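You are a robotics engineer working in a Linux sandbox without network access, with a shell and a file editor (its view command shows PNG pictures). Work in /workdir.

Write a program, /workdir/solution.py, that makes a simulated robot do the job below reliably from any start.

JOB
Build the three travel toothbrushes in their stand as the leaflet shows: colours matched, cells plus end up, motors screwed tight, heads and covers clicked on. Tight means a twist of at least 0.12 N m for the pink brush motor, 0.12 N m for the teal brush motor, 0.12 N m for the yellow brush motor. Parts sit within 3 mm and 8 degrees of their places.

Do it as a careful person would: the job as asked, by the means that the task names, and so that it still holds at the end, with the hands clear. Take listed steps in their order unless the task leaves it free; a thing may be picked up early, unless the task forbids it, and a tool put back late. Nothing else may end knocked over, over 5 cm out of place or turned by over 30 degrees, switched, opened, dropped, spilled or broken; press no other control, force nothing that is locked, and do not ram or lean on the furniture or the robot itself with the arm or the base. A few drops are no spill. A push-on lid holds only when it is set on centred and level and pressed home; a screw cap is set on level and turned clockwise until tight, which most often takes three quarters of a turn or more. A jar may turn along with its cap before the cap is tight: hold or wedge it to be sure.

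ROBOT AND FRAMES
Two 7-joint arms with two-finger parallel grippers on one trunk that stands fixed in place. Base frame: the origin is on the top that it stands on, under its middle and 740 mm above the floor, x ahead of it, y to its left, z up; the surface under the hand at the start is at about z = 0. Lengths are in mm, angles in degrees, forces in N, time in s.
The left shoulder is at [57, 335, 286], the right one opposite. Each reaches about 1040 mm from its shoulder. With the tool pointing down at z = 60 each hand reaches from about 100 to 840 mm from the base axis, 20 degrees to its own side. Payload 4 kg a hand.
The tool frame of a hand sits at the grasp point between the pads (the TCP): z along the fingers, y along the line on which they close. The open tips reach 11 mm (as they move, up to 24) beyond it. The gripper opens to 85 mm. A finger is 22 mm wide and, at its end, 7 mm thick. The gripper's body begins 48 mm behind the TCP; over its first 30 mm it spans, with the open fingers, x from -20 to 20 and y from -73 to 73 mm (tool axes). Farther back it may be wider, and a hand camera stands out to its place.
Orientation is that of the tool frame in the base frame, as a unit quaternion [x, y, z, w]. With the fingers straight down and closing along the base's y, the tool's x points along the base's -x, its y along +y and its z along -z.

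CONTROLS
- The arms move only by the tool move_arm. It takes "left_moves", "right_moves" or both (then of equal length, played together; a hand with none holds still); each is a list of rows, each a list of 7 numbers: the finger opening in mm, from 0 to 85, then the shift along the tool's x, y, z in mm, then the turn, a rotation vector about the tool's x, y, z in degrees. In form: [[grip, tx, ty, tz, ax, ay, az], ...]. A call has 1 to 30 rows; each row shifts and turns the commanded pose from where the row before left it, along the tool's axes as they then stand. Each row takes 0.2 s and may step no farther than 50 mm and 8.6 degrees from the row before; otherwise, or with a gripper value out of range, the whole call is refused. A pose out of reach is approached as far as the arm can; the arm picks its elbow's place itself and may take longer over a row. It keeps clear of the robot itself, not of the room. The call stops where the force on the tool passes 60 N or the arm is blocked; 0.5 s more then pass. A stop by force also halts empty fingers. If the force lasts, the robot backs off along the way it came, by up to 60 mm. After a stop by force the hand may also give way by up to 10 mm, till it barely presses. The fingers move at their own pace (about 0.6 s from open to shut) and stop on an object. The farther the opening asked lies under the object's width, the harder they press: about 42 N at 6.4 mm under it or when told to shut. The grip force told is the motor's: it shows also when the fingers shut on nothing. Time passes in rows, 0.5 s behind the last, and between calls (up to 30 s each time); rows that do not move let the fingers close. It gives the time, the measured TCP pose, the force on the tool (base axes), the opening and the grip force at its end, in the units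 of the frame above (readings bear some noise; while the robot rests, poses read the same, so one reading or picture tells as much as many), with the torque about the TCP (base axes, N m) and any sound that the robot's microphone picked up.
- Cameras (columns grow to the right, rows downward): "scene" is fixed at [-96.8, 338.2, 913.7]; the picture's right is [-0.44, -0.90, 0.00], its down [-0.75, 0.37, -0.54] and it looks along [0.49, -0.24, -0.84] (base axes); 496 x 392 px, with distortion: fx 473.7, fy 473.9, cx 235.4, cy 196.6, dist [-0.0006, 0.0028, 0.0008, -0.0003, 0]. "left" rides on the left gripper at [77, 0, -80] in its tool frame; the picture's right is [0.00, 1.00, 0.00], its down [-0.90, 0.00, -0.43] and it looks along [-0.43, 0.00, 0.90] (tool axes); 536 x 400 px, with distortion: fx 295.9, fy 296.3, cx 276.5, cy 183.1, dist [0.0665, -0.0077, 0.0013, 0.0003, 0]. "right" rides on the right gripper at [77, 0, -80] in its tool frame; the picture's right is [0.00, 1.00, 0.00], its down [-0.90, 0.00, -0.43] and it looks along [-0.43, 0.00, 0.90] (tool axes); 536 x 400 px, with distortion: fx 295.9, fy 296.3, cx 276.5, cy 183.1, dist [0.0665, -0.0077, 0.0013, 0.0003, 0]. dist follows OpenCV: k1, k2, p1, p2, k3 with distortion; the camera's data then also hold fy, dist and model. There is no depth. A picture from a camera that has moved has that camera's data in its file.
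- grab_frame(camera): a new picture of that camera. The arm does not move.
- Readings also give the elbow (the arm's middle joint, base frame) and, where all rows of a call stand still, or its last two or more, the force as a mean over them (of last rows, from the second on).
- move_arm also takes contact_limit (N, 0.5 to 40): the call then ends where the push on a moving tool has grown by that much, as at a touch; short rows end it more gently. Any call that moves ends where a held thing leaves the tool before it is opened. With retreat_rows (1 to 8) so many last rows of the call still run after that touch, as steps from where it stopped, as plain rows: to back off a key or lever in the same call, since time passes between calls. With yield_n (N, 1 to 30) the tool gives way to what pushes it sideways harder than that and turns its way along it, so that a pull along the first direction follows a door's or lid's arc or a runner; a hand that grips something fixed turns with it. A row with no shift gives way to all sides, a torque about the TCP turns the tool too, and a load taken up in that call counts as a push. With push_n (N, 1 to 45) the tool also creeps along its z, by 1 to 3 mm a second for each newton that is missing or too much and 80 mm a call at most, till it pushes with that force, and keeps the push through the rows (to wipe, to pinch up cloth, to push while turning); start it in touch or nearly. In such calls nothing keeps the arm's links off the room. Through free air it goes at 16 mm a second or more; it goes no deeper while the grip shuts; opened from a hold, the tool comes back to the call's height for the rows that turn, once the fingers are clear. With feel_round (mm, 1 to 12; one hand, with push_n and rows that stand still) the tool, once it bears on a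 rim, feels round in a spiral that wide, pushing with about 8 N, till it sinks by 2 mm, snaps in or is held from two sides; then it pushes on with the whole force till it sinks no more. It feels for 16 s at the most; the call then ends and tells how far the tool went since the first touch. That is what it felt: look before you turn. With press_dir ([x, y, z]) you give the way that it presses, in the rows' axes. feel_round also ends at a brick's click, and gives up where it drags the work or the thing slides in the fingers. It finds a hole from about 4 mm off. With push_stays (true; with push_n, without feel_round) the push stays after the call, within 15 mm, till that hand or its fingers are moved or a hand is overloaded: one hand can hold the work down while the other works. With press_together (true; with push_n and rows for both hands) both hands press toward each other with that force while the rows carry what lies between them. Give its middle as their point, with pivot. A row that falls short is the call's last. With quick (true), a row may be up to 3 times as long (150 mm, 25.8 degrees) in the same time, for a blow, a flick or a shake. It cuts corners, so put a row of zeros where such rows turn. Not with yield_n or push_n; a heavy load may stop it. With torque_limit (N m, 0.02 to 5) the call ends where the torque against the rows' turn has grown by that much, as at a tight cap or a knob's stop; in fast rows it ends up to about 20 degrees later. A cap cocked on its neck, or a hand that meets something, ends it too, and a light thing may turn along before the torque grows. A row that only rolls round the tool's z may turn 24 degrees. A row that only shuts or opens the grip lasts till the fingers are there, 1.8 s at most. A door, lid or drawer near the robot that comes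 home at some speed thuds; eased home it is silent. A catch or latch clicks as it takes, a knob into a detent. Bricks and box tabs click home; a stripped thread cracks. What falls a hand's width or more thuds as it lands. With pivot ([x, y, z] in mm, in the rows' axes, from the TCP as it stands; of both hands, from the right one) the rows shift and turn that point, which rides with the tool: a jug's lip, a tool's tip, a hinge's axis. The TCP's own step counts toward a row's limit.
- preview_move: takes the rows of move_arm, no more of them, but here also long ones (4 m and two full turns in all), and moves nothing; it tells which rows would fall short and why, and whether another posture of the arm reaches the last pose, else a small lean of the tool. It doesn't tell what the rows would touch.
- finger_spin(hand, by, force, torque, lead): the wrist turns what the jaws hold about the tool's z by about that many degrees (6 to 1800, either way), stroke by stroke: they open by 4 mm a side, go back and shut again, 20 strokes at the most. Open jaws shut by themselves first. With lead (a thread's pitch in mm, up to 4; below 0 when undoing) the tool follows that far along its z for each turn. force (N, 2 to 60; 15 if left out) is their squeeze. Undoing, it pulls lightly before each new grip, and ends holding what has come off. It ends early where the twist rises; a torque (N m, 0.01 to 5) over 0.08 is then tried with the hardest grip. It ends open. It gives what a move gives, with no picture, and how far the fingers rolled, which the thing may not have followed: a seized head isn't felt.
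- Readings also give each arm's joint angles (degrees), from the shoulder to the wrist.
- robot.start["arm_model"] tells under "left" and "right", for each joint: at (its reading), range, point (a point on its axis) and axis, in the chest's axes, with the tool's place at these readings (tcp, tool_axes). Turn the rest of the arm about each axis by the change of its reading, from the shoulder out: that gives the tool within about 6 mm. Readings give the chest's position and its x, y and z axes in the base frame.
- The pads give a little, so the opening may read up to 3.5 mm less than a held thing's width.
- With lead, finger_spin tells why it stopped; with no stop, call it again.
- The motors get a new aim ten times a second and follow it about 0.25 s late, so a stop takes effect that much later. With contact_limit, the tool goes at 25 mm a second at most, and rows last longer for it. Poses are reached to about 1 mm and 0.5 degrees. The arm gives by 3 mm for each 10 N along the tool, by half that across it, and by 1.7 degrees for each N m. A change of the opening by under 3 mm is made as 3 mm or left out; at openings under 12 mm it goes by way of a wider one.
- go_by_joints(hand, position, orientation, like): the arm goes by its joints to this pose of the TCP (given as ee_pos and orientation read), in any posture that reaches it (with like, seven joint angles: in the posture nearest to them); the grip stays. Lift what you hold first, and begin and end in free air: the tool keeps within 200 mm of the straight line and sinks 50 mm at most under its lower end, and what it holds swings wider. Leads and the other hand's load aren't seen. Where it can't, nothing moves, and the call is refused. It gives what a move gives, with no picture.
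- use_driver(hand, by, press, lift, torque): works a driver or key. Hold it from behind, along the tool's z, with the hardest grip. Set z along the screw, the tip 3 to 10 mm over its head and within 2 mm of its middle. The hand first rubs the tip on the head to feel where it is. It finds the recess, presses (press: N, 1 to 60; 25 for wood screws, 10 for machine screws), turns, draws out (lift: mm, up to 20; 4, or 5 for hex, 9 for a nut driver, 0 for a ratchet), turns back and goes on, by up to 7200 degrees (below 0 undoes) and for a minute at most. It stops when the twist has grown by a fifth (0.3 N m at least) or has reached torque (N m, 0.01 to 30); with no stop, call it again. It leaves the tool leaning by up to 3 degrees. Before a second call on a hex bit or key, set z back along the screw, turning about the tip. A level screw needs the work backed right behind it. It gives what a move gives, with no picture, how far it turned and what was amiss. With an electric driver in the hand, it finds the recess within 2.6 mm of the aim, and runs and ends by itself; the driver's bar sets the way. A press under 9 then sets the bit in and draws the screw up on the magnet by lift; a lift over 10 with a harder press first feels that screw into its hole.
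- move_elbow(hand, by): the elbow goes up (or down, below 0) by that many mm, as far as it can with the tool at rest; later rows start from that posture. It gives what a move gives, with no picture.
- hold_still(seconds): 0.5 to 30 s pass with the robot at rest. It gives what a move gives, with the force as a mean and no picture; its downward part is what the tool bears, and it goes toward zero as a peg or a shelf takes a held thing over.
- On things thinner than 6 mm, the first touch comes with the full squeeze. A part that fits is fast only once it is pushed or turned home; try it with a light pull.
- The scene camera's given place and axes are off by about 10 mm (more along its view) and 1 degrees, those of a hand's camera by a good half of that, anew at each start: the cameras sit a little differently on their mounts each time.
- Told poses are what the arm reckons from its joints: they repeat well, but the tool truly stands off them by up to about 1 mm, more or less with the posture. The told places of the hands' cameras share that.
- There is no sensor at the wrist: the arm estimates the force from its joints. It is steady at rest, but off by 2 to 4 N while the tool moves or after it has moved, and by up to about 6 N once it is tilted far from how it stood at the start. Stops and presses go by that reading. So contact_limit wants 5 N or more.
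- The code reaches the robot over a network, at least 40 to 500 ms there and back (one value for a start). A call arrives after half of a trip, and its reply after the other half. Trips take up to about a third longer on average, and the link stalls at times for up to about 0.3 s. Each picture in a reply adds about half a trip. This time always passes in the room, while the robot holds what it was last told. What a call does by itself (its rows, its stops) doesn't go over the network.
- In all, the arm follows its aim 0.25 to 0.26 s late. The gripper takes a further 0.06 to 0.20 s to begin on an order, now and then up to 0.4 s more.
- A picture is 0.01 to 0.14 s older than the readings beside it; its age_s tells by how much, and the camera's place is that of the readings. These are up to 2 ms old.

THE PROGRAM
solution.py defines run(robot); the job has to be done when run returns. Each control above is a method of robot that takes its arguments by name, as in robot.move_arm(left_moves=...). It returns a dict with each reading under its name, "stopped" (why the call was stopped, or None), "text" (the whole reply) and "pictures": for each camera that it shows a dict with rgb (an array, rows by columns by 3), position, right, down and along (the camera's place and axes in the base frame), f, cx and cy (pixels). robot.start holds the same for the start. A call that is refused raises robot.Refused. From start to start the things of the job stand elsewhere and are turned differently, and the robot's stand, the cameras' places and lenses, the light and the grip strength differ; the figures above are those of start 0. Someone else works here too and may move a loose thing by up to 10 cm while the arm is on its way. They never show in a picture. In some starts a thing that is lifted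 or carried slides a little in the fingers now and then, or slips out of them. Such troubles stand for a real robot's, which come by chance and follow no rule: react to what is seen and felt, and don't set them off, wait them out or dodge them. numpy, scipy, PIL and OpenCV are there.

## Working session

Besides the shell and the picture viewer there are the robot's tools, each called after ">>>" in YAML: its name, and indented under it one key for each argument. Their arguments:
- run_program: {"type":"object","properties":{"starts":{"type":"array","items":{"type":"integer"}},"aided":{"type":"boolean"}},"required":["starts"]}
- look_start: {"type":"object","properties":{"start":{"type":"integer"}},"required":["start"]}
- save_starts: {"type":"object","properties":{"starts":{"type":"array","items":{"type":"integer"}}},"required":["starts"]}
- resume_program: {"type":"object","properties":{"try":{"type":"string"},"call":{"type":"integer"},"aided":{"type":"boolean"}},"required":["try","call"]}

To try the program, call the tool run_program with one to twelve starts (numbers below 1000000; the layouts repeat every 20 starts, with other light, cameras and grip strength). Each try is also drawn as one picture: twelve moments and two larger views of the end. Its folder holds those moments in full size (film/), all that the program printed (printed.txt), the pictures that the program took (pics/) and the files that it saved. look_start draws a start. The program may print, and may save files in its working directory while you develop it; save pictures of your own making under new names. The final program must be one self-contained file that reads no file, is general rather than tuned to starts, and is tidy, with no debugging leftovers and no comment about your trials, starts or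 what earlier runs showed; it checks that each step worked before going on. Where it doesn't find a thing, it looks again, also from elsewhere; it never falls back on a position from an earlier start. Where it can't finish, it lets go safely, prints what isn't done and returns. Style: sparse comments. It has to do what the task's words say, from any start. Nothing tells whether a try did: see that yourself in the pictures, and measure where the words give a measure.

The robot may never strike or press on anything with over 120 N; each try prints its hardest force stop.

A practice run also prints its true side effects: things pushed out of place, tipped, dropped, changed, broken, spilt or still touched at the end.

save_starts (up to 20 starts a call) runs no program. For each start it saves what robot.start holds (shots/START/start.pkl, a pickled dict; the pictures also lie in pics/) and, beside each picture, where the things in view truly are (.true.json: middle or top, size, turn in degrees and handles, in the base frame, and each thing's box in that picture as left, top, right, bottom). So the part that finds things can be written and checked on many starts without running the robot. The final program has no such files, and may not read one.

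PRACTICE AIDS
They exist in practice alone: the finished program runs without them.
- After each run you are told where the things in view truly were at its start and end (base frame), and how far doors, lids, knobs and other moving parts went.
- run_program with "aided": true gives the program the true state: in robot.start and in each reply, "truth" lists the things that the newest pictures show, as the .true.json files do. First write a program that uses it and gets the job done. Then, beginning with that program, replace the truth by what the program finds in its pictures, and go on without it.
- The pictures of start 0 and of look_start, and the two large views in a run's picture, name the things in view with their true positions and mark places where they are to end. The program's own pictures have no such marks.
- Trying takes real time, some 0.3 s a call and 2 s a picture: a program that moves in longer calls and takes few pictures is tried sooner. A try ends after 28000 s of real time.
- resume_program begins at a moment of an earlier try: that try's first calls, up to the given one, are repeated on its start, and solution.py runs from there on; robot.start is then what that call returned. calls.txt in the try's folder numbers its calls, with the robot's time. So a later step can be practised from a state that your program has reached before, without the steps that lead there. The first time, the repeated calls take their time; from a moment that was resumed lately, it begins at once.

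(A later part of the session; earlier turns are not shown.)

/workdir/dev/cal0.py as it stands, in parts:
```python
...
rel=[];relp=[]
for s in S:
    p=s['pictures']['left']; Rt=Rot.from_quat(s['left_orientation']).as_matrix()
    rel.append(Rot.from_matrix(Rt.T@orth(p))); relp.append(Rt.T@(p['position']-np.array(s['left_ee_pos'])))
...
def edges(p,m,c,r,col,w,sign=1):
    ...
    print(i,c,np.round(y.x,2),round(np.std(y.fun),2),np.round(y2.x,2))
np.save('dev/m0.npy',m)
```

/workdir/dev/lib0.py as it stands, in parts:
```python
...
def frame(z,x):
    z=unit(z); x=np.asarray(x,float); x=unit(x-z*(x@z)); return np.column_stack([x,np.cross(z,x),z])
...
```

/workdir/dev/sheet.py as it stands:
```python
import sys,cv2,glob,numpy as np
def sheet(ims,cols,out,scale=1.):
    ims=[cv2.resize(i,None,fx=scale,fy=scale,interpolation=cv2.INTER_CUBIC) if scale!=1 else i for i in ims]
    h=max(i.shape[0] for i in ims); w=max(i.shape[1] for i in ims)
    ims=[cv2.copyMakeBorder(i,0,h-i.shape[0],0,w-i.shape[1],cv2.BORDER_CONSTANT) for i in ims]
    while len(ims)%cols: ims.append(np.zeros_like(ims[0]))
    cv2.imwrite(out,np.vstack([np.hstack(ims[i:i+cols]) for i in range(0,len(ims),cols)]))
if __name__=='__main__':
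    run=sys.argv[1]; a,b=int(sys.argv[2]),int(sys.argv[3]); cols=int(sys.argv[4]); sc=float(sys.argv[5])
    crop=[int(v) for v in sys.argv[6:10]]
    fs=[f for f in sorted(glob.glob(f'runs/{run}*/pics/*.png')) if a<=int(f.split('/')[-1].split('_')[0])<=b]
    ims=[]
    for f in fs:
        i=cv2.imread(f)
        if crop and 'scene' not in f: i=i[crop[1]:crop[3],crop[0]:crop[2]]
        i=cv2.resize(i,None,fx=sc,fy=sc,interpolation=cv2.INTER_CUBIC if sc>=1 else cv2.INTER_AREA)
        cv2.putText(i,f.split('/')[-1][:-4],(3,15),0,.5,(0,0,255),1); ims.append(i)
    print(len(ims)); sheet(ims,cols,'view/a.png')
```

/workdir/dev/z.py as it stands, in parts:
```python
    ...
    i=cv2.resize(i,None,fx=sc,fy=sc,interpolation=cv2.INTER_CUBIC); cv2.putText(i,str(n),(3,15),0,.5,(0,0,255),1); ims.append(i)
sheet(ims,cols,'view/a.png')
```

```bash
cd /workdir; python3 -c "
import pickle
S=pickle.load(open('runs/004_start0/shots.pkl','rb')); print(S[0].keys(), S[0]['text'])"
python3 - <<'E'
import re
s=open('dev/cal0.py').read()
s=s.replace("for s in S:\n    p=s['pictures']['left']; Rt","for s in [pickle.load(open(f'shots/{k}/start.pkl','rb')) for k in range(20)]:\n    p=s['pictures']['left']; Rt")
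open('dev/cal0.py','w').write(s)
E
python3 dev/cal0.py
```

```text
dict_keys(['stopped', 'text', 'taken', 'truth', 'pictures', 'name']) taken
[[-2.000e-04 -9.027e-01 -4.303e-01]
 [ 1.000e+00 -3.000e-04  2.000e-04]
 [-3.000e-04 -4.303e-01  9.027e-01]] [ 7.60759948e+01  2.80542852e-02 -8.00659420e+01] [0.16378388 0.13926293 0.16864863]
[-7.9000e-01 -7.0000e-01 -1.1000e-01 -1.3200e+00 -4.9700e+00 -8.6000e-01
  1.8710e+01  3.6845e+02  7.7970e+01  2.3860e+01  4.3826e+02  7.3600e+01
  2.3990e+01  5.0789e+02  6.9130e+01  2.4320e+01] 0.28670544349598015
[-7.9000e-01 -6.2000e-01 -4.0000e-02 -1.5700e+00 -5.0000e+00 -1.0000e+00
  1.9030e+01  3.6852e+02  7.7810e+01  2.4270e+01  4.3830e+02  7.3620e+01
  2.3980e+01  5.0814e+02  6.9230e+01  2.3910e+01] 0.12405199068360895
[-7.9000e-01 -6.1000e-01 -4.0000e-02 -1.5800e+00 -4.9900e+00 -1.0000e+00
  1.9030e+01  3.6852e+02  7.7810e+01  2.4270e+01  4.3830e+02  7.3620e+01
  2.3980e+01  5.0814e+02  6.9240e+01  2.3910e+01] 0.12338768978043471
[-7.9000e-01 -6.1000e-01 -4.0000e-02 -1.5800e+00 -4.9900e+00 -1.0000e+00
  1.9030e+01  3.6852e+02  7.7810e+01  2.4270e+01  4.3830e+02  7.3620e+01
  2.3980e+01  5.0814e+02  6.9240e+01  2.3910e+01] 0.12310876964995834
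[-7.9000e-01 -6.1000e-01 -4.0000e-02 -1.5800e+00 -4.9900e+00 -1.0000e+00
  1.9030e+01  3.6852e+02  7.7810e+01  2.4270e+01  4.3830e+02  7.3620e+01
  2.3980e+01  5.0814e+02  6.9240e+01  2.3910e+01] 0.12311815822157748
0 teal [-0.04  0.   18.92] 0.05 [-0.04 -0.04 13.84]
0 yellow [-0.1   0.02 19.08] 0.04 [-0.05 -0.04 13.61]
1 pink [ 0.03 -0.05 19.07] 0.08 [ 1.00e-02 -5.00e-02  1.37e+01]
1 teal [-0.06 -0.08 18.95] 0.04 [-0.07 -0.13 13.85]
1 yellow [-0.14 -0.03 19.02] 0.06 [-0.11 -0.02 13.81]
2 pink [-0.07  0.03 19.11] 0.08 [-0.11  0.02 13.79]
2 teal [1.0e-02 0.0e+00 1.9e+01] 0.06 [ 1.000e-02 -2.000e-02  1.393e+01]
2 yellow [ 0.12  0.05 19.05] 0.05 [ 0.15  0.08 13.89]
3 pink [ 0.19  0.18 19.15] 0.05 [ 0.19  0.13 13.53]
3 teal [ 0.08  0.03 18.93] 0.05 [ 0.07 -0.06 13.85]
4 teal [-0.08 -0.07 18.98] 0.05 [-0.1  -0.06 13.87]
4 yellow [-0.02 -0.04 19.07] 0.06 [-1.000e-02 -1.000e-02  1.391e+01]
5 teal [ 0.06  0.1  19.  ] 0.06 [ 0.02  0.17 13.72]
6 pink [-0.   -0.05 19.17] 0.1 [-0.04  0.06 13.49]
6 teal [ 0.11  0.08 19.05] 0.08 [ 0.22  0.25 13.6 ]
10 yellow [ 0.02  0.02 19.04] 0.05 [1.000e-02 2.000e-02 1.389e+01]
```

```bash
cd /workdir; mkdir -p src; cat > src/a_geom.py <<'E'
"""Builds the three travel toothbrushes in their stand, step by step as the leaflet shows.

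Lengths are in mm. A pose is a point and a rotation matrix in the base frame.
"""
import itertools

import cv2
import numpy as np
from scipy.ndimage import map_coordinates
from scipy.optimize import least_squares
from scipy.spatial.transform import Rotation

UP = np.array([0.0, 0.0, 1.0])
COLOURS = ("pink", "teal", "yellow")


class Trouble(Exception):
    """A step that did not work out."""


def norm(v):
    return np.linalg.norm(v, axis=-1)


def unit(v):
    v = np.asarray(v, float)
    return v / (np.linalg.norm(v, axis=-1, keepdims=True) + 1e-12)


def at(p, z):
    return np.array([p[0], p[1], z], float)


def heading(degrees):
    a = np.radians(degrees)
    return np.stack([np.cos(a), np.sin(a), 0 * a], -1)


def bearing(v):
    return float(np.degrees(np.arctan2(v[1], v[0])))


def turn(axis, degrees):
    return Rotation.from_rotvec(unit(axis) * degrees, degrees=True).as_matrix()


def angle(a, b):
    return float(np.degrees(np.arccos(np.clip(unit(a) @ unit(b), -1, 1))))


def across(axis):
    """Two unit vectors square to the axis and to each other."""
    u = unit(np.cross(UP if abs(axis[2]) < 0.9 else [0.0, 1.0, 0.0], axis))
    return u, np.cross(axis, u)


def hand_frame(yaw, lean=0.0):
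    """Fingers down with the camera facing along yaw; a lean tips the fingers that way too."""
    ahead = heading(yaw)
    side = np.cross(UP, ahead)
    return turn(side, -lean) @ np.column_stack([-ahead, side, -UP])
E
cat > src/b_view.py <<'E'


# ---------------------------------------------------------------- pictures

CUES = {
    "pink": (1.0, -1.0, 0.0),
    "teal": (-1.0, 0.5, 0.5),
    "yellow": (0.4, 0.6, -1.0),
    "green": (-0.5, 1.0, -0.5),
    "dark": (-0.33, -0.33, -0.33),
    "light": (0.33, 0.33, 0.33),
}


class View:
    """A picture with its camera; mount corrects the told camera pose (turn, shift)."""

    def __init__(self, pic, mount=np.zeros(6)):
        self.pic = pic
        self.rgb = pic["rgb"]
        self.size = np.array(self.rgb.shape[1::-1])
        u, _, vt = np.linalg.svd(np.column_stack([pic["right"], pic["down"], pic["along"]]))
        self.told = u @ vt
        self.focal = np.array([pic["f"], pic.get("fy", pic["f"])])
        self.centre = np.array([pic["cx"], pic["cy"]])
        self.dist = np.asarray(pic.get("dist", np.zeros(5)), float)
        self.hidden = None
        self.cues = {}
        self.remount(mount)

    def remount(self, mount):
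        self.R = self.told @ Rotation.from_rotvec(mount[:3], degrees=True).as_matrix()
        self.eye = np.asarray(self.pic["position"], float) + self.told @ mount[3:]
        return self

    def project(self, points):
        c = (np.asarray(points, float) - self.eye) @ self.R
        depth = np.maximum(c[..., 2], 1e-3)
        x, y = c[..., 0] / depth, c[..., 1] / depth
        k1, k2, p1, p2, k3 = self.dist
        r2 = np.minimum(x * x + y * y, 3.0)
        f = 1 + r2 * (k1 + r2 * (k2 + r2 * k3))
        d = np.stack([x * f + 2 * p1 * x * y + p2 * (r2 + 2 * x * x),
                      y * f + p1 * (r2 + 2 * y * y) + 2 * p2 * x * y], -1)
        return d * self.focal + self.centre

    def rays(self, pixels):
        pixels = np.asarray(pixels, float)
        flat = ((pixels - self.centre) / self.focal).reshape(-1, 1, 2)
        xy = cv2.undistortPoints(flat, np.eye(3), self.dist).reshape(pixels.shape)
        return unit(np.concatenate([xy, np.ones_like(xy[..., :1])], -1) @ self.R.T)

    def on_level(self, pixels, z):
        d = self.rays(pixels)
        return self.eye + d * ((z - self.eye[2]) / np.minimum(d[..., 2:], -1e-3))

    def shows(self, pixels, border=3):
        inside = ((pixels > border) & (pixels < self.size - 1 - border)).all(-1)
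        if self.hidden is None:
            return inside
        return inside & ~self.read(self.hidden, pixels)

    def read(self, image, pixels):
        ij = np.clip(np.rint(pixels), 0, self.size - 1).astype(int)
        return image[ij[..., 1], ij[..., 0]]

    def cue(self, name):
        if name not in self.cues:
            self.cues[name] = self.rgb.astype(np.float32) @ np.float32(CUES[name])
        return self.cues[name]
E
cat > dev/meas.py <<'E'
exec(open('src/a_geom.py').read()); exec(open('src/b_view.py').read())
import pickle
S=pickle.load(open('runs/004_start0/shots.pkl','rb')); m=np.load('dev/m0.npy')
V=[View(s['pictures']['left'],m) for s in S]
def side_image(v,base,axis,h0,h1,W=16,sc=12):
    # resample on the plane through the axis that faces the camera
    e=unit(np.cross(axis,v.eye-base)); hs=np.arange(h0,h1,1/sc); ws=np.arange(-W,W,1/sc)
    P=base+hs[None,:,None]*axis+ws[:,None,None]*e
    u=v.project(P).astype(np.float32); im=cv2.remap(v.rgb[:,:,::-1],u[...,0],u[...,1],cv2.INTER_CUBIC)
    im=(255*(im/255.)**.75).astype(np.uint8)
    for h in range(int(np.ceil(h0/5))*5,int(h1),5):
        x=int((h-h0)*sc); cv2.line(im,(x,0),(x,14),(0,0,255),1); cv2.putText(im,str(h),(x+2,26),0,.4,(0,0,255),1)
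        for w in range(-15,16,5): cv2.circle(im,(x,int((w+W)*sc)),1,(255,0,0),-1)
    return im
if __name__=='__main__':
    from sheet import sheet
    ims=[side_image(V[12],np.array([221,206,13.])-31.5*heading(139),heading(139),-5,70),
    side_image(V[7],np.array([406,-56,13.])-42*heading(-7),heading(-7),-5,90,sc=9.5),
    side_image(V[7],np.array([448,-1,0.]),UP,-5,70),
    side_image(V[6],np.array([448,-1,0.]),UP,-5,70),
    side_image(V[18],np.array([174,29,8.]),UP,-5,75,sc=11),
    side_image(V[16],np.array([117,22,8.]),UP,-5,75,sc=11),
    side_image(V[8],np.array([589,147,0.]),UP,-5,70),
    side_image(V[18],np.array([117,22,8.]),UP,-5,75,sc=11),
    ]
    sheet(ims,2,'view/a.png')
E
python3 dev/meas.py
```

```text
(no output)
```

View /workdir/view/a.png

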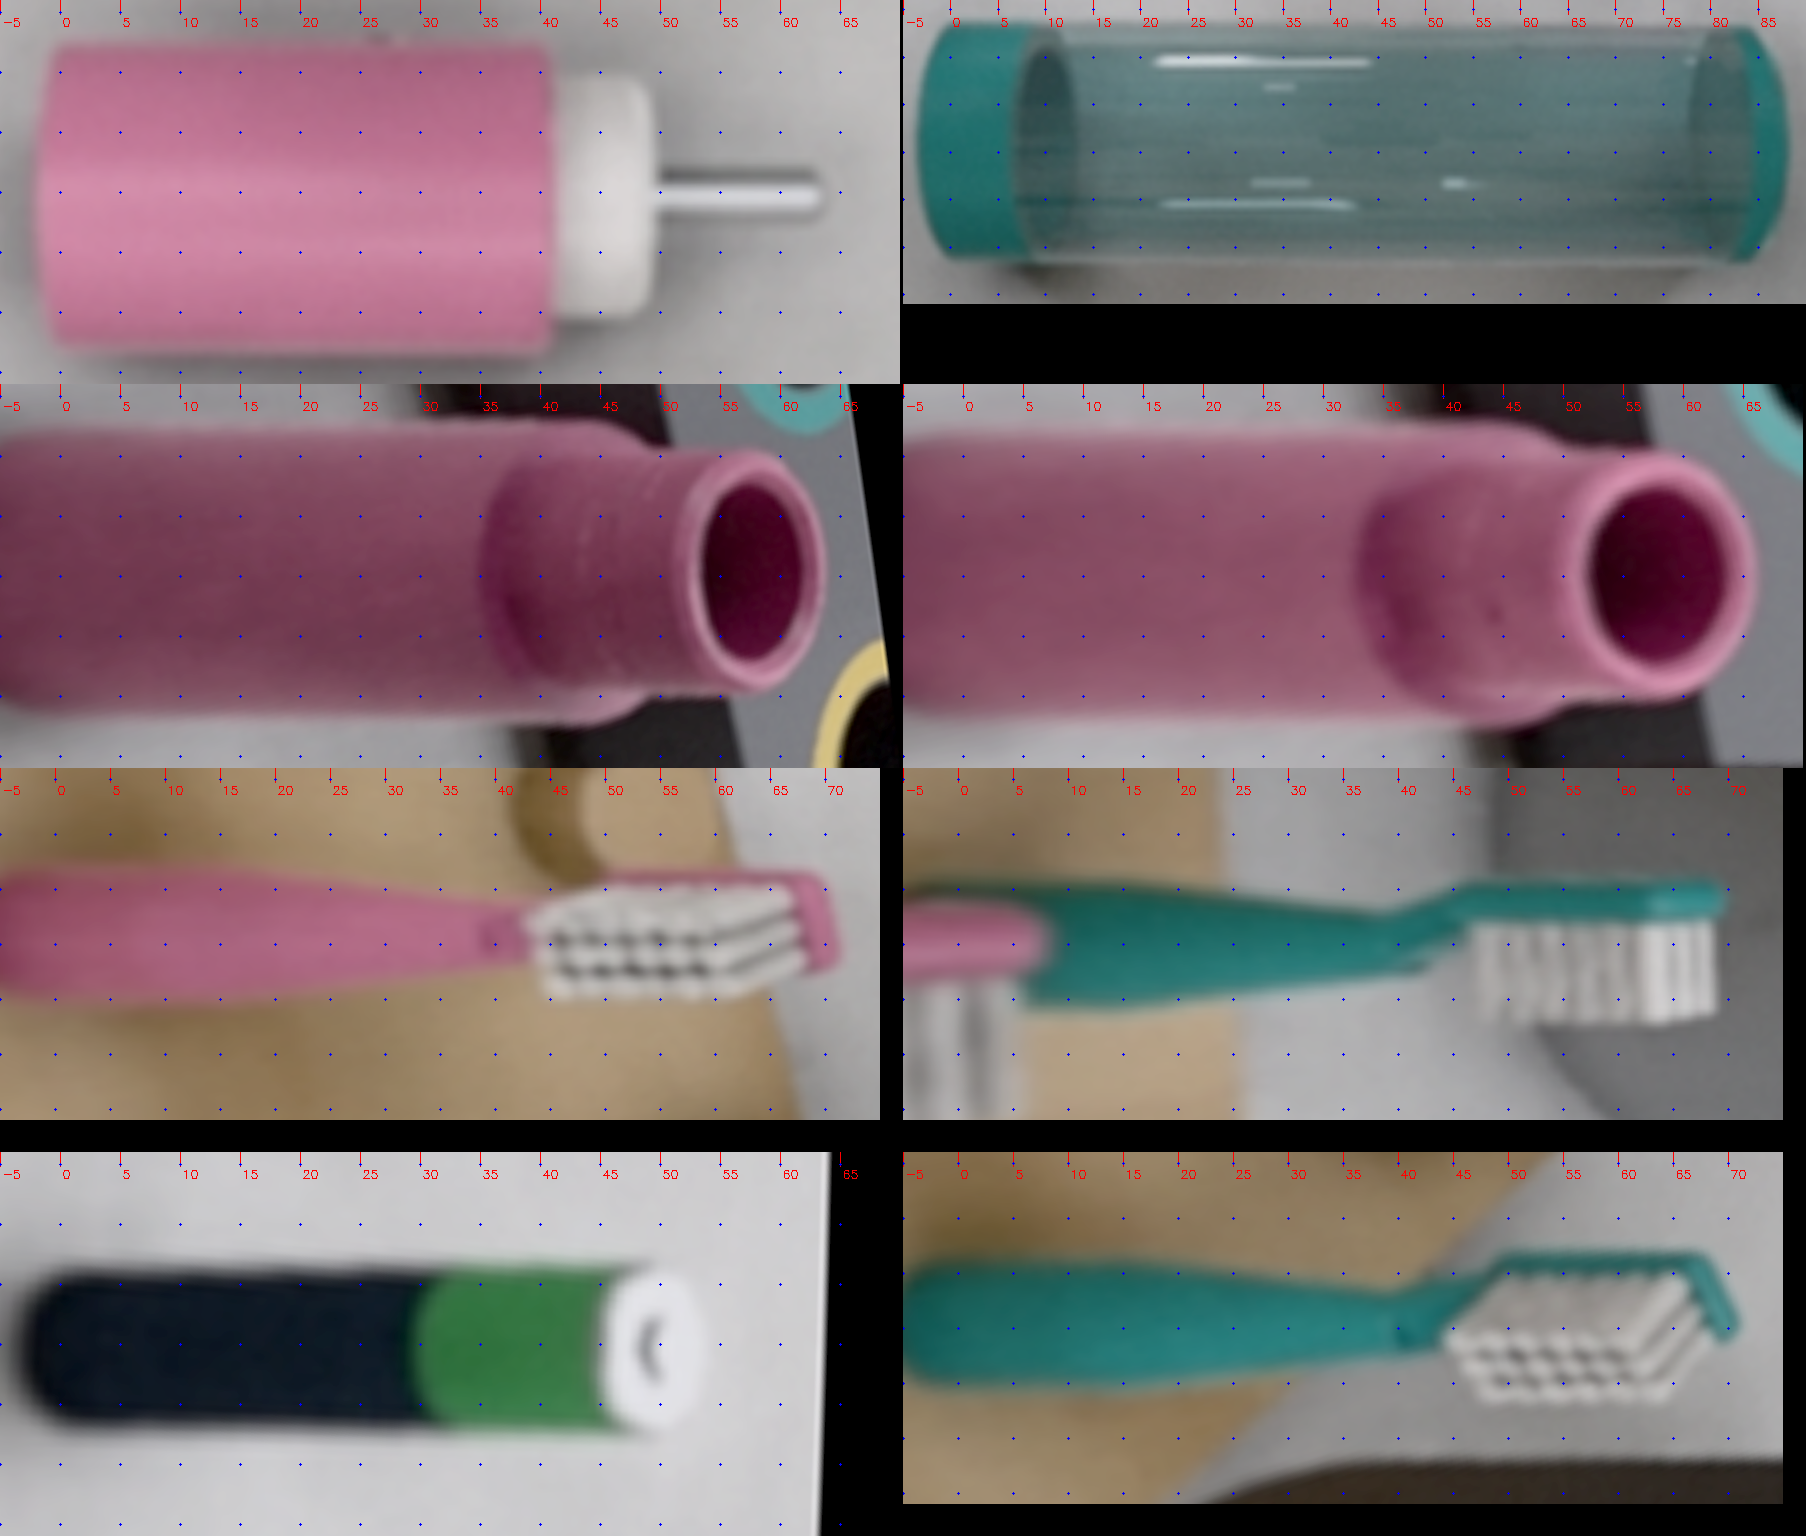

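```bash
cd /workdir; cat > src/c_fit.py <<'E'


# ---------------------------------------------------------------- fitting outlines

# Round parts as stacks of cones (height, radius, height, radius, cue); "own" is the part's colour.
# Rims are further circles to be seen (height, radius, cue, sign: 1 if the cue lies inside).
SHAPES = {
    "socket": dict(cones=[], rims=[(0, 19.0, "own", 1), (0, 13.85, "own", -1)]),
    "handle": dict(cones=[(0, 11.8, 44, 12.5, "own"), (44, 10.3, 58, 10.3, "own")],
                   rims=[(58, 7.7, "dark", 1)]),
    "cell": dict(cones=[(0, 6.9, 34, 6.9, "dark"), (34, 6.9, 49, 6.9, "green")], rims=[]),
    "ring": dict(cones=[(0.6, 13.4, 3.4, 13.4, "dark")], rims=[]),
    "motor": dict(cones=[(0, 12.7, 41, 12.7, "own"), (41, 10.1, 49, 10.1, None), (49, 2, 63, 2, None)], rims=[]),
    "head": dict(cones=[(0, 5.7, 15, 5.8, "own"), (15, 5.8, 38, 3.0, "own"), (38, 3.0, 46, 3.0, None),
                        (46, 7.5, 68, 7.5, None)], rims=[]),
    "cover": dict(cones=[(0, 12.8, 9, 12.8, "own"), (9, 12.6, 81, 12.6, "clear"), (81, 12.8, 84, 12.8, "own")],
                  rims=[]),
}


def pierced(eye, points, base, axis, cone):
    """Where the line of sight through each point runs through the cone: in front of it, behind it."""
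    h0, r0, h1, r1 = cone[:4]
    d = points - eye
    o = eye - base
    oh, dh = o @ axis, d @ axis
    dh = np.where(abs(dh) < 1e-6, 1e-6, dh)
    op, dp = o - oh * axis, d - dh[:, None] * axis
    ta, tb = (h0 - oh) / dh, (h1 - oh) / dh
    t = np.clip(-(dp @ op) / ((dp * dp).sum(1) + 1e-9), np.minimum(ta, tb), np.maximum(ta, tb))
    radius = r0 + (r1 - r0) * (oh + t * dh - h0) / (h1 - h0)
    hit = norm(op + t[:, None] * dp) < radius + 0.3
    return hit & (t <= 1), hit & (t > 1)


def outline(view, shape, base, axis, spacing=1.5):
    """Points of a part's outline, a point just outside of each, and their cues."""
    u, v = across(axis)
    out = []

    def circle(h, r):
        a = np.linspace(0, 2 * np.pi, max(16, int(2 * np.pi * r / spacing)), endpoint=False)[:, None]
        radial = np.cos(a) * u + np.sin(a) * v
        return base + h * axis + r * radial, radial, np.cross(axis, radial)

    def add(points, along, outward, cue, sign, owner):
        for k, cone in enumerate(shape["cones"]):
            if k != owner and len(points):
                front, behind = pierced(view.eye, points, base, axis, cone)
                if cone[4] == "clear":
                    continue
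                keep = ~(front | (behind & (cone[4] in (cue, "green"))))
                points, along, outward = points[keep], along[keep], outward[keep]
        if len(points):
            p = view.project(points)
            t = unit(view.project(points + 0.1 * along) - p)
            n = np.stack([t[:, 1], -t[:, 0]], 1)
            n *= sign * np.sign((n * (view.project(points + 0.1 * outward) - p)).sum(1))[:, None]
            out.append((points, p, n, cue))

    for k, (h0, r0, h1, r1, cue) in enumerate(shape["cones"]):
        if cue in (None, "clear"):
            continue
        for h, r, end in ((h0, r0, -1), (h1, r1, 1)):
            points, radial, tangent = circle(h, r)
            facing = (unit(view.eye - points) * radial).sum(1)
            cap_seen = (view.eye - base - h * axis) @ axis * end > 0
            keep = facing < 0.0 if cap_seen else facing > 0.0
            if cue == "green" and cap_seen and end > 0:
                keep = facing > 0.25
            outward = radial * (-1 if cue == "green" and cap_seen and end > 0 else 1)
            if cap_seen and end < 0 and k > 0:
                continue
            add(points[keep], tangent[keep], outward[keep], cue, 1, k)
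        o = view.eye - base
        flat = o - (o @ axis) * axis
        c = (r0 + (r1 - r0) * (o @ axis - h0) / (h1 - h0)) / max(norm(flat), 1e-6)
        if abs(c) < 0.9:
            s = np.linspace(0, 1, max(2, int((h1 - h0) / spacing)) + 2)[1:-1, None]
            for way in (-1, 1):
                radial = c * unit(flat) + way * np.sqrt(1 - c * c) * np.cross(axis, unit(flat))
                a, b = base + h0 * axis + r0 * radial, base + h1 * axis + r1 * radial
                add(a + s * (b - a), np.tile(unit(b - a), (len(s), 1)), np.tile(radial, (len(s), 1)), cue, 1, k)
    for h, r, cue, sign in shape["rims"]:
        if (view.eye - base - h * axis) @ axis > 0:
            points, radial, tangent = circle(h, r)
            add(points, tangent, radial, cue, sign, len(shape["cones"]) - 1)
    return out


def find_edges(image, pixels, normals, reach):
    """Along each normal, the offset and height of the steepest fall of the image."""
    s = np.arange(-reach - 3.0, reach + 3.01, 0.5)
    q = pixels[:, None] + s[None, :, None] * normals[:, None]
    profile = map_coordinates(image, [q[..., 1], q[..., 0]], order=1, mode="nearest")
    fall, s = profile[:, :-4] - profile[:, 4:], s[2:-2]
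    best = (fall * np.where(abs(s) <= reach, 1 - 0.4 * (s / reach) ** 2, 0)).argmax(1)
    height = fall[np.arange(len(best)), best]
    weight = np.clip(fall - 0.5 * height[:, None], 0, None) * (abs(s - s[best][:, None]) <= 2)
    return (weight * s).sum(1) / (weight.sum(1) + 1e-9), height


class Fit:
    """A part's pose from its outline in some views.

    spread holds how far the start may be off: shifts along, then turns about, the axes of frame.
    """

    def __init__(self, views, shape, colour, base, axis, spread, frame=np.eye(3), reach=8.0, pivot=0.0):
        shape = SHAPES[shape] if isinstance(shape, str) else shape
        base, axis = np.array(base, float), unit(axis)
        spread = np.maximum(np.array(spread, float), 1e-3)
        moved = np.zeros(6)
        self.match, self.count, self.edges = 0.0, 0, []
        while True:
            centre = base + pivot * axis
            rows, gaps, found, self.edges = [], [], [], []
            for view in views:
                for points, pixels, normals, cue in outline(view, shape, base, axis):
                    ok = view.shows(pixels)
                    if not ok.any():
                        continue
                    points, pixels, normals = points[ok], pixels[ok], normals[ok]
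                    gap, height = find_edges(view.cue(colour if cue == "own" else cue), pixels, normals, reach)
                    strong = height > 8
                    steps = [np.tile(e, (len(points), 1)) for e in frame.T]
                    steps += [np.cross(np.radians(e), points - centre) for e in frame.T]
                    rows.append(np.stack([((view.project(points + 0.01 * d) - pixels) * normals).sum(1) / 0.01
                                          for d in steps], 1))
                    gaps.append(gap)
                    found.append(strong)
                    self.edges.append((view, points[strong], (pixels + gap[:, None] * normals)[strong],
                                       normals[strong]))
            if not rows:
                break
            rows, gaps, found = np.vstack(rows), np.concatenate(gaps), np.concatenate(found)
            step = np.zeros(6)
            for scale in (reach, reach / 2, reach / 4, reach / 4):
                weight = 2.0 * found / (1 + ((gaps - rows @ step) / scale) ** 2) ** 2 / max(1, reach / 2)
                normal = rows.T @ (rows * weight[:, None]) + np.diag(spread ** -2)
                step = np.linalg.solve(normal, rows.T @ (weight * gaps) - moved / spread ** 2)
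            moved += step
            axis = Rotation.from_rotvec(frame @ step[3:], degrees=True).apply(axis)
            base = centre + frame @ step[:3] - pivot * axis
            self.count = len(gaps)
            self.match = float((found & (abs(gaps - rows @ step) < 0.9)).mean())
            self.error = np.sqrt(np.diag(np.linalg.inv(normal)))
            if reach <= 2.0:
                break
            reach = max(2.0, reach * 0.62)
        self.base, self.axis, self.moved = base, axis, moved
E
cat > dev/t_fit.py <<'E'
for f in ['a_geom','b_view','c_fit']: exec(open(f'src/{f}.py').read())
import pickle,time
from sheet import sheet
S=pickle.load(open('runs/004_start0/shots.pkl','rb')); m=np.load('dev/m0.npy')
V=[View(s['pictures']['left'],m) for s in S]
def draw(v,shape,f,half=60,sc=4):
    shape=SHAPES[shape] if isinstance(shape,str) else shape
    o=outline(v,shape,f.base,f.axis); c=np.vstack([x[1] for x in o]); c=((c.min(0)+c.max(0))/2).astype(int)
    im=cv2.copyMakeBorder(v.rgb[:,:,::-1],200,200,200,200,0)[c[1]-half+200:c[1]+half+200,c[0]-half+200:c[0]+half+200]
    im=cv2.resize(im,None,fx=sc,fy=sc,interpolation=cv2.INTER_CUBIC)
    for _,p,n,cue in o:
        for q,k in zip(p,n):
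            a=(q-c+half+.5)*sc; cv2.line(im,tuple(a.astype(int)),tuple((a+k*3).astype(int)),(0,0,255),1)
    return im
if __name__=='__main__':
  ims=[]
  ST=(10,10,.01,0,0,0); LY=(10,10,.01,0,0,10)
  for sh,col,b,ax,sp,vs in [('handle','pink',(448,-1,0),UP,ST,[0,3,4,5,6,7]),('cell',None,(589,147,0),UP,ST,[0,8,10,11]),('ring',None,(602,16,17),UP,ST,[0,8,9]),('ring',None,(660,16,17),UP,ST,[0,8]),
     ('motor','pink',np.array([221,206,13.])-31.5*heading(139),heading(139),LY,[12,14]),('cover','teal',np.array([406,-56,13.])-42*heading(-7),heading(-7),LY,[4,6,7]),('head','pink',(174,29,8),UP,ST,[15,16,17,18]),('head','yellow',(231.5,36,8),UP,ST,[15,16,17,18])]:
    for k in vs:
        t=time.time(); f=Fit([V[k]],sh,col,np.array(b)+[1.5,-1,0],ax,sp)
        print(sh,k,np.round(f.base,2),round(bearing(f.axis),1),round(f.match,2),f.count,np.round(f.error[:2],2),round(time.time()-t,3))
        if k in (vs[-1],vs[-2]): ims.append(draw(V[k],sh,f,half=110 if sh=='cover' else 60,sc=2 if sh=='cover' else 3.6))
  sheet(ims,4,'view/a.png')
E
python3 dev/t_fit.py
```

```text
handle 0 [447.6    1.07  -0.  ] 69.4 0.97 148 [0.08 0.08] 0.029
handle 3 [448.74   1.02  -0.  ] 131.0 0.96 147 [0.06 0.08] 0.021
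handle 4 [ 4.4907e+02  2.1000e-01 -0.0000e+00] 74.4 0.88 147 [0.09 0.05] 0.027
handle 5 [ 4.4831e+02 -2.0000e-01 -0.0000e+00] -43.6 0.97 147 [0.05 0.08] 0.024
handle 6 [448.    -0.58  -0.  ] 43.0 0.86 156 [0.06 0.12] 0.026
handle 7 [447.69  -0.69   0.  ] 53.0 0.73 158 [0.06 0.1 ] 0.023
cell 0 [588.58 147.75  -0.  ] 152.8 0.84 101 [0.24 0.12] 0.022
cell 8 [589.36 147.59  -0.  ] -88.1 0.8 103 [0.07 0.26] 0.022
cell 10 [589.52 147.13  -0.  ] -65.4 0.83 95 [0.05 0.14] 0.022
cell 11 [590.22 148.1    0.  ] 57.6 0.82 95 [0.13 0.06] 0.021
ring 0 [601.33  17.65  17.  ] 167.9 1.0 60 [0.17 0.14] 0.01
ring 8 [602.43  17.25  17.  ] -91.2 0.95 60 [0.1  0.19] 0.009
ring 9 [602.5   17.15  17.  ] -89.2 0.77 60 [0.07 0.12] 0.014
ring 0 [659.01  17.73  17.  ] 167.7 1.0 60 [0.2  0.15] 0.01
ring 8 [660.24  17.33  17.  ] -130.6 0.92 60 [0.13 0.16] 0.01
motor 12 [245.39 185.19  13.  ] 138.9 0.75 106 [0.11 0.1 ] 0.013
motor 14 [245.61 185.06  13.  ] 138.9 0.75 106 [0.12 0.1 ] 0.014
cover 4 [364.7  -49.34  13.  ] -7.5 0.38 122 [0.1  0.27] 0.023
cover 6 [364.45 -50.13  13.  ] -6.5 0.32 94 [0.11 0.17] 0.019
cover 7 [365.61 -50.42  13.  ] -4.6 0.34 94 [0.08 0.14] 0.02
head 15 [175.2   29.76   8.  ] 172.0 1.0 39 [0.22 0.12] 0.016
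head 16 [175.29  29.68   8.  ] 161.4 1.0 49 [0.2 0.1] 0.015
head 17 [175.48  30.04   8.  ] -61.1 1.0 47 [0.12 0.2 ] 0.017
head 18 [175.05  29.6    8.  ] -90.0 1.0 57 [0.12 0.24] 0.017
head 15 [232.77  37.2    8.  ] 159.6 1.0 9 [0.19 0.3 ] 0.01
head 16 [232.95  37.07   8.  ] 23.0 1.0 16 [0.17 0.18] 0.017
head 17 [232.87  37.34   8.  ] -32.5 1.0 47 [0.12 0.17] 0.016
head 18 [232.63  36.86   8.  ] -138.1 1.0 55 [0.1  0.23] 0.018
```

View /workdir/view/a.png

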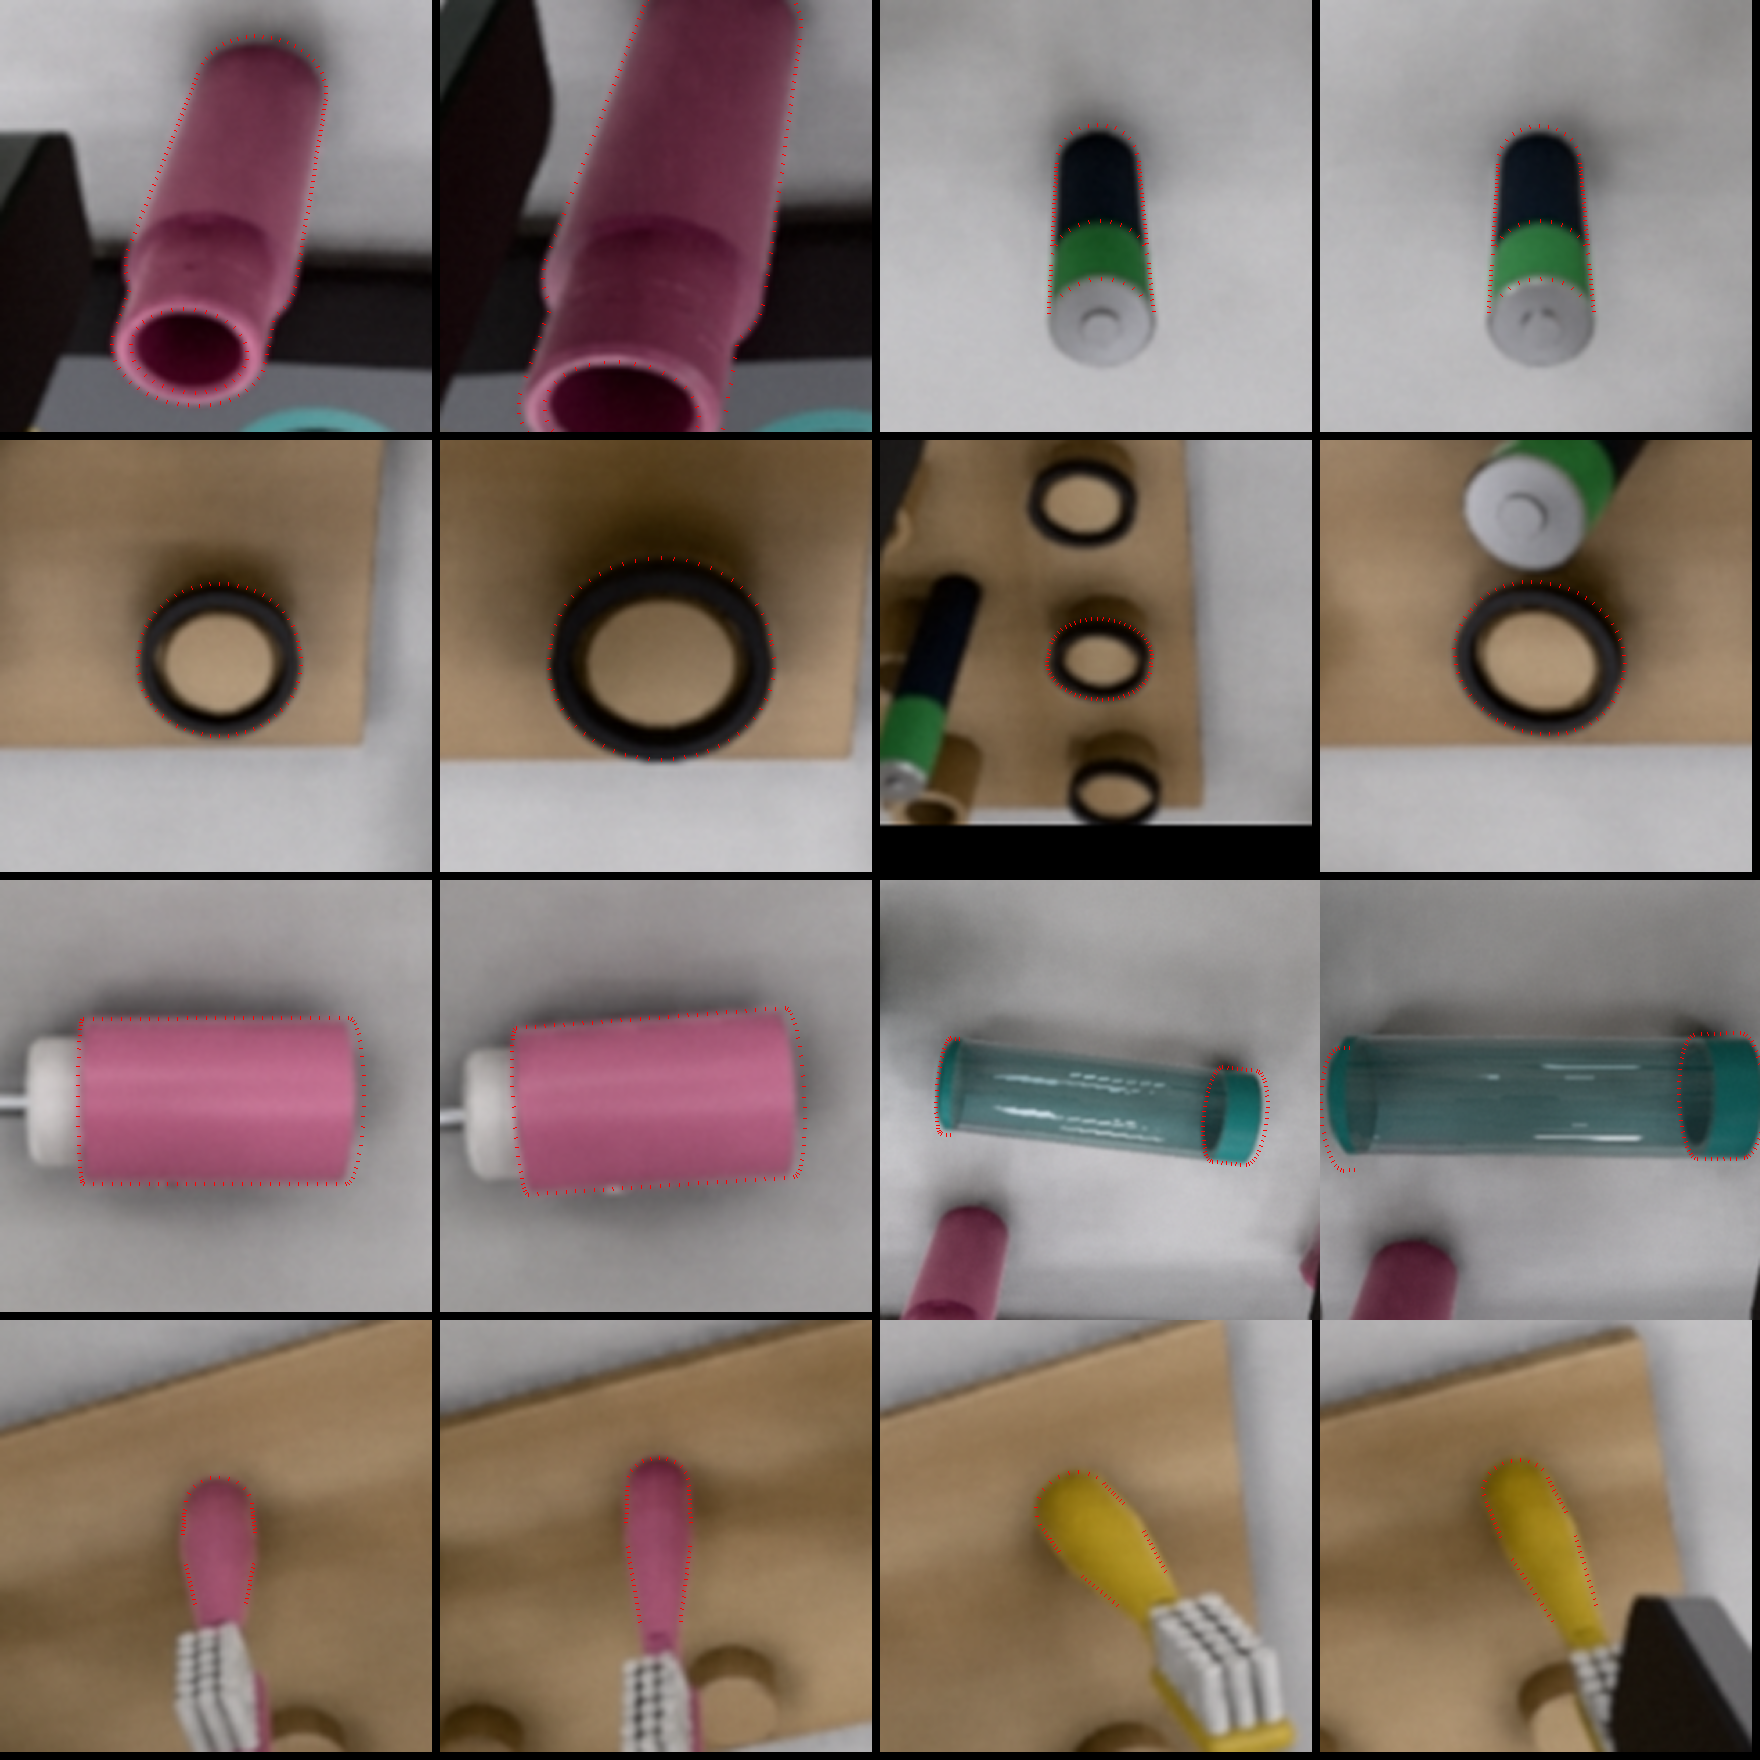

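```bash
cd /workdir; cat > dev/lab.py <<'E'

import pickle
M0=np.array([-0.79,-0.61,-0.04,-1.58,-4.99,-1.0])
def r1(v,k=1): return np.round(np.asarray(v,float),k).tolist()
class Arm:
    def __init__(s,robot,side,mount=M0):
        s.r=robot; s.side=side; s.last=robot.start; s.mount=mount
        s.grip=85. if s.width>84 else s.width
        if s.last[side+'_gripper_force']>5: s.grip=0.
    @property
    def p(s): return np.array(s.last[s.side+'_ee_pos'])
    @property
    def R(s): return Rotation.from_quat(s.last[s.side+'_orientation']).as_matrix()
    @property
    def width(s): return s.last[s.side+'_grip_width']
    def say(s,tag):
        l=s.last; k=s.side
        extra=[x for x in l['text'].split('\n') if not x.startswith(('left_','right_','chest','t:','left joints','right joints','stops so','hardest'))]
        print(f"[{l['t']}] {tag} p",r1(s.p),'F',l[k+'_contact_force'],'M',l[k+'_moment'],'w',s.width,'gf',l[k+'_gripper_force'],extra or '')
    def rows(s,p,R,step=45.,rate=8.):
        rv=Rotation.from_matrix(s.R.T@R).as_rotvec(degrees=True)
        n=max(1,int(np.ceil(max(norm(p-s.p)/step,norm(rv)/rate))))
        out=[];Rc=s.R;d=(p-s.p)/n;dR=Rotation.from_rotvec(rv/n,degrees=True).as_matrix()
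        for i in range(n):
            out.append([s.grip]+list(Rc.T@d)+list(rv/n)); Rc=Rc@dR
        return [[float(v) for v in r] for r in out]
    def play(s,rows,tag='',**kw):
        for i in range(0,len(rows),30):
            s.last=s.r.move_arm(**{s.side+'_moves':rows[i:i+30]},**kw)
            if s.last['stopped']: break
        if tag is not None: s.say(tag)
        return s.last
    def go(s,p,R=None,grip=None,step=45.,rate=8.,tag='go',fine=0,**kw):
        p=np.asarray(p,float)
        if R is None: R=s.R
        if grip is not None: s.grip=float(grip)
        s.play(s.rows(p,R,step,rate),None,**kw)
        errs=[r1(s.p-p)+[round(np.degrees(Rotation.from_matrix(s.R.T@R).magnitude()),2)]]
        for k in range(fine):
            s.play(s.rows(p,R)+[[s.grip,0,0,0,0,0,0]],None); errs.append(r1(s.p-p)+[round(np.degrees(Rotation.from_matrix(s.R.T@R).magnitude()),2)])
        if tag is not None: s.say(tag+' err '+str([r1(e,2) for e in errs]))
        return s.last
    def jaws(s,w):
        s.grip=float(w); return s.play([[s.grip,0,0,0,0,0,0]],'jaws %g'%w)
    def still(s,tag='still',n=3): return s.play([[s.grip,0,0,0,0,0,0]]*n,tag)
    def look(s):
        o=s.r.grab_frame(camera=s.side); s.truth=o.get('truth')
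        return View(o['pictures'][s.side],s.mount)
    def tell(s,*names):
        for t in s.truth if isinstance(s.truth,list) else s.truth['things']:
            if any(n in t['name'] for n in names): print('   truth',t['name'],t['centre'],t['yaw'],t['tilt'])
ST=(10,10,.01,0,0,0); LY=(10,10,.01,0,0,10)
def two_looks(A,shape,col,b,z,yaws):
    vs=[]
    for y in yaws:
        A.go(at(b,z),hand_frame(y),tag=None); A.still(None,1); vs.append(A.look())
    for v in vs:
        f=Fit([v],shape,col,b,UP,ST); print('   one',r1(f.base,2),round(f.match,2))
    f=Fit(vs,shape,col,b,UP,(10,10,3,0,0,0)); print('   fit',shape,r1(f.base,2),round(f.match,2)); return f.base
E
cat > dev/exp.sh <<'E'
#!/bin/bash
cat src/a_geom.py src/b_view.py src/c_fit.py dev/lab.py - > solution.py
E
chmod +x dev/exp.sh; dev/exp.sh <<'E'
def run(robot):
    Rr=Arm(robot,'right'); Rr.go([435,-220,520])
    A=Arm(robot,'left')
    S=np.array([368.5,77.8,24.])
    A.go([448,0,150],hand_frame(86),grip=50)
    h=two_looks(A,'handle','pink',np.array([448,-1,0.]),95,[170,86])
    A.go(at(h,90),hand_frame(86),fine=2)
    A.go(at(h,50),step=15,fine=1)
    A.jaws(0); A.look()
    A.go(at(h,120)); A.look(); A.tell('pink brush handle')
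    A.go(at(S,100),fine=1); v=A.look()
    s=Fit([v],'socket','pink',S,UP,ST).base; print(s)
    A.go(at(s,80),hand_frame(86),fine=1); A.look()
    for z in (74,70,66,62,58,55):
        A.go(at(A.p,z),step=2,contact_limit=8); A.still()
        if A.last['left_contact_force'][2]>5: break
    A.go(at(A.p,45),step=2,contact_limit=15); A.still()
    A.play([[0,0,0,0,0,0,0]]*8,'push',push_n=25)
    A.look(); A.tell('pink brush handle','stand')
    A.play([[0,0,0,0,0,0,3]]*10,'twist',torque_limit=0.4); A.still()
    A.look(); A.tell('pink brush handle','stand')
    A.jaws(40); A.go(at(s,110))
    hh=two_looks(A,'handle','pink',at(s,5),100,[86,170,86])
    A.go([589,147,110],grip=35)
    c=two_looks(A,'cell',None,np.array([589,147,0.]),90,[170,86])
    A.go(at(c,90),hand_frame(86),fine=1)
    A.go(at(c,58),step=15,fine=1); A.jaws(0); A.go(at(c,130)); A.look()
    A.go(at(hh,130)); A.go(at(hh,hh[2]+58+58+4),hand_frame(86),fine=1); A.look()
    A.go(at(A.p,hh[2]+58+22),step=3,contact_limit=6); A.still(); A.look(); A.tell('cell')
    A.jaws(25); A.go(at(hh,110)); A.look(); A.tell('cell')
E
```

```text
(no output)
```

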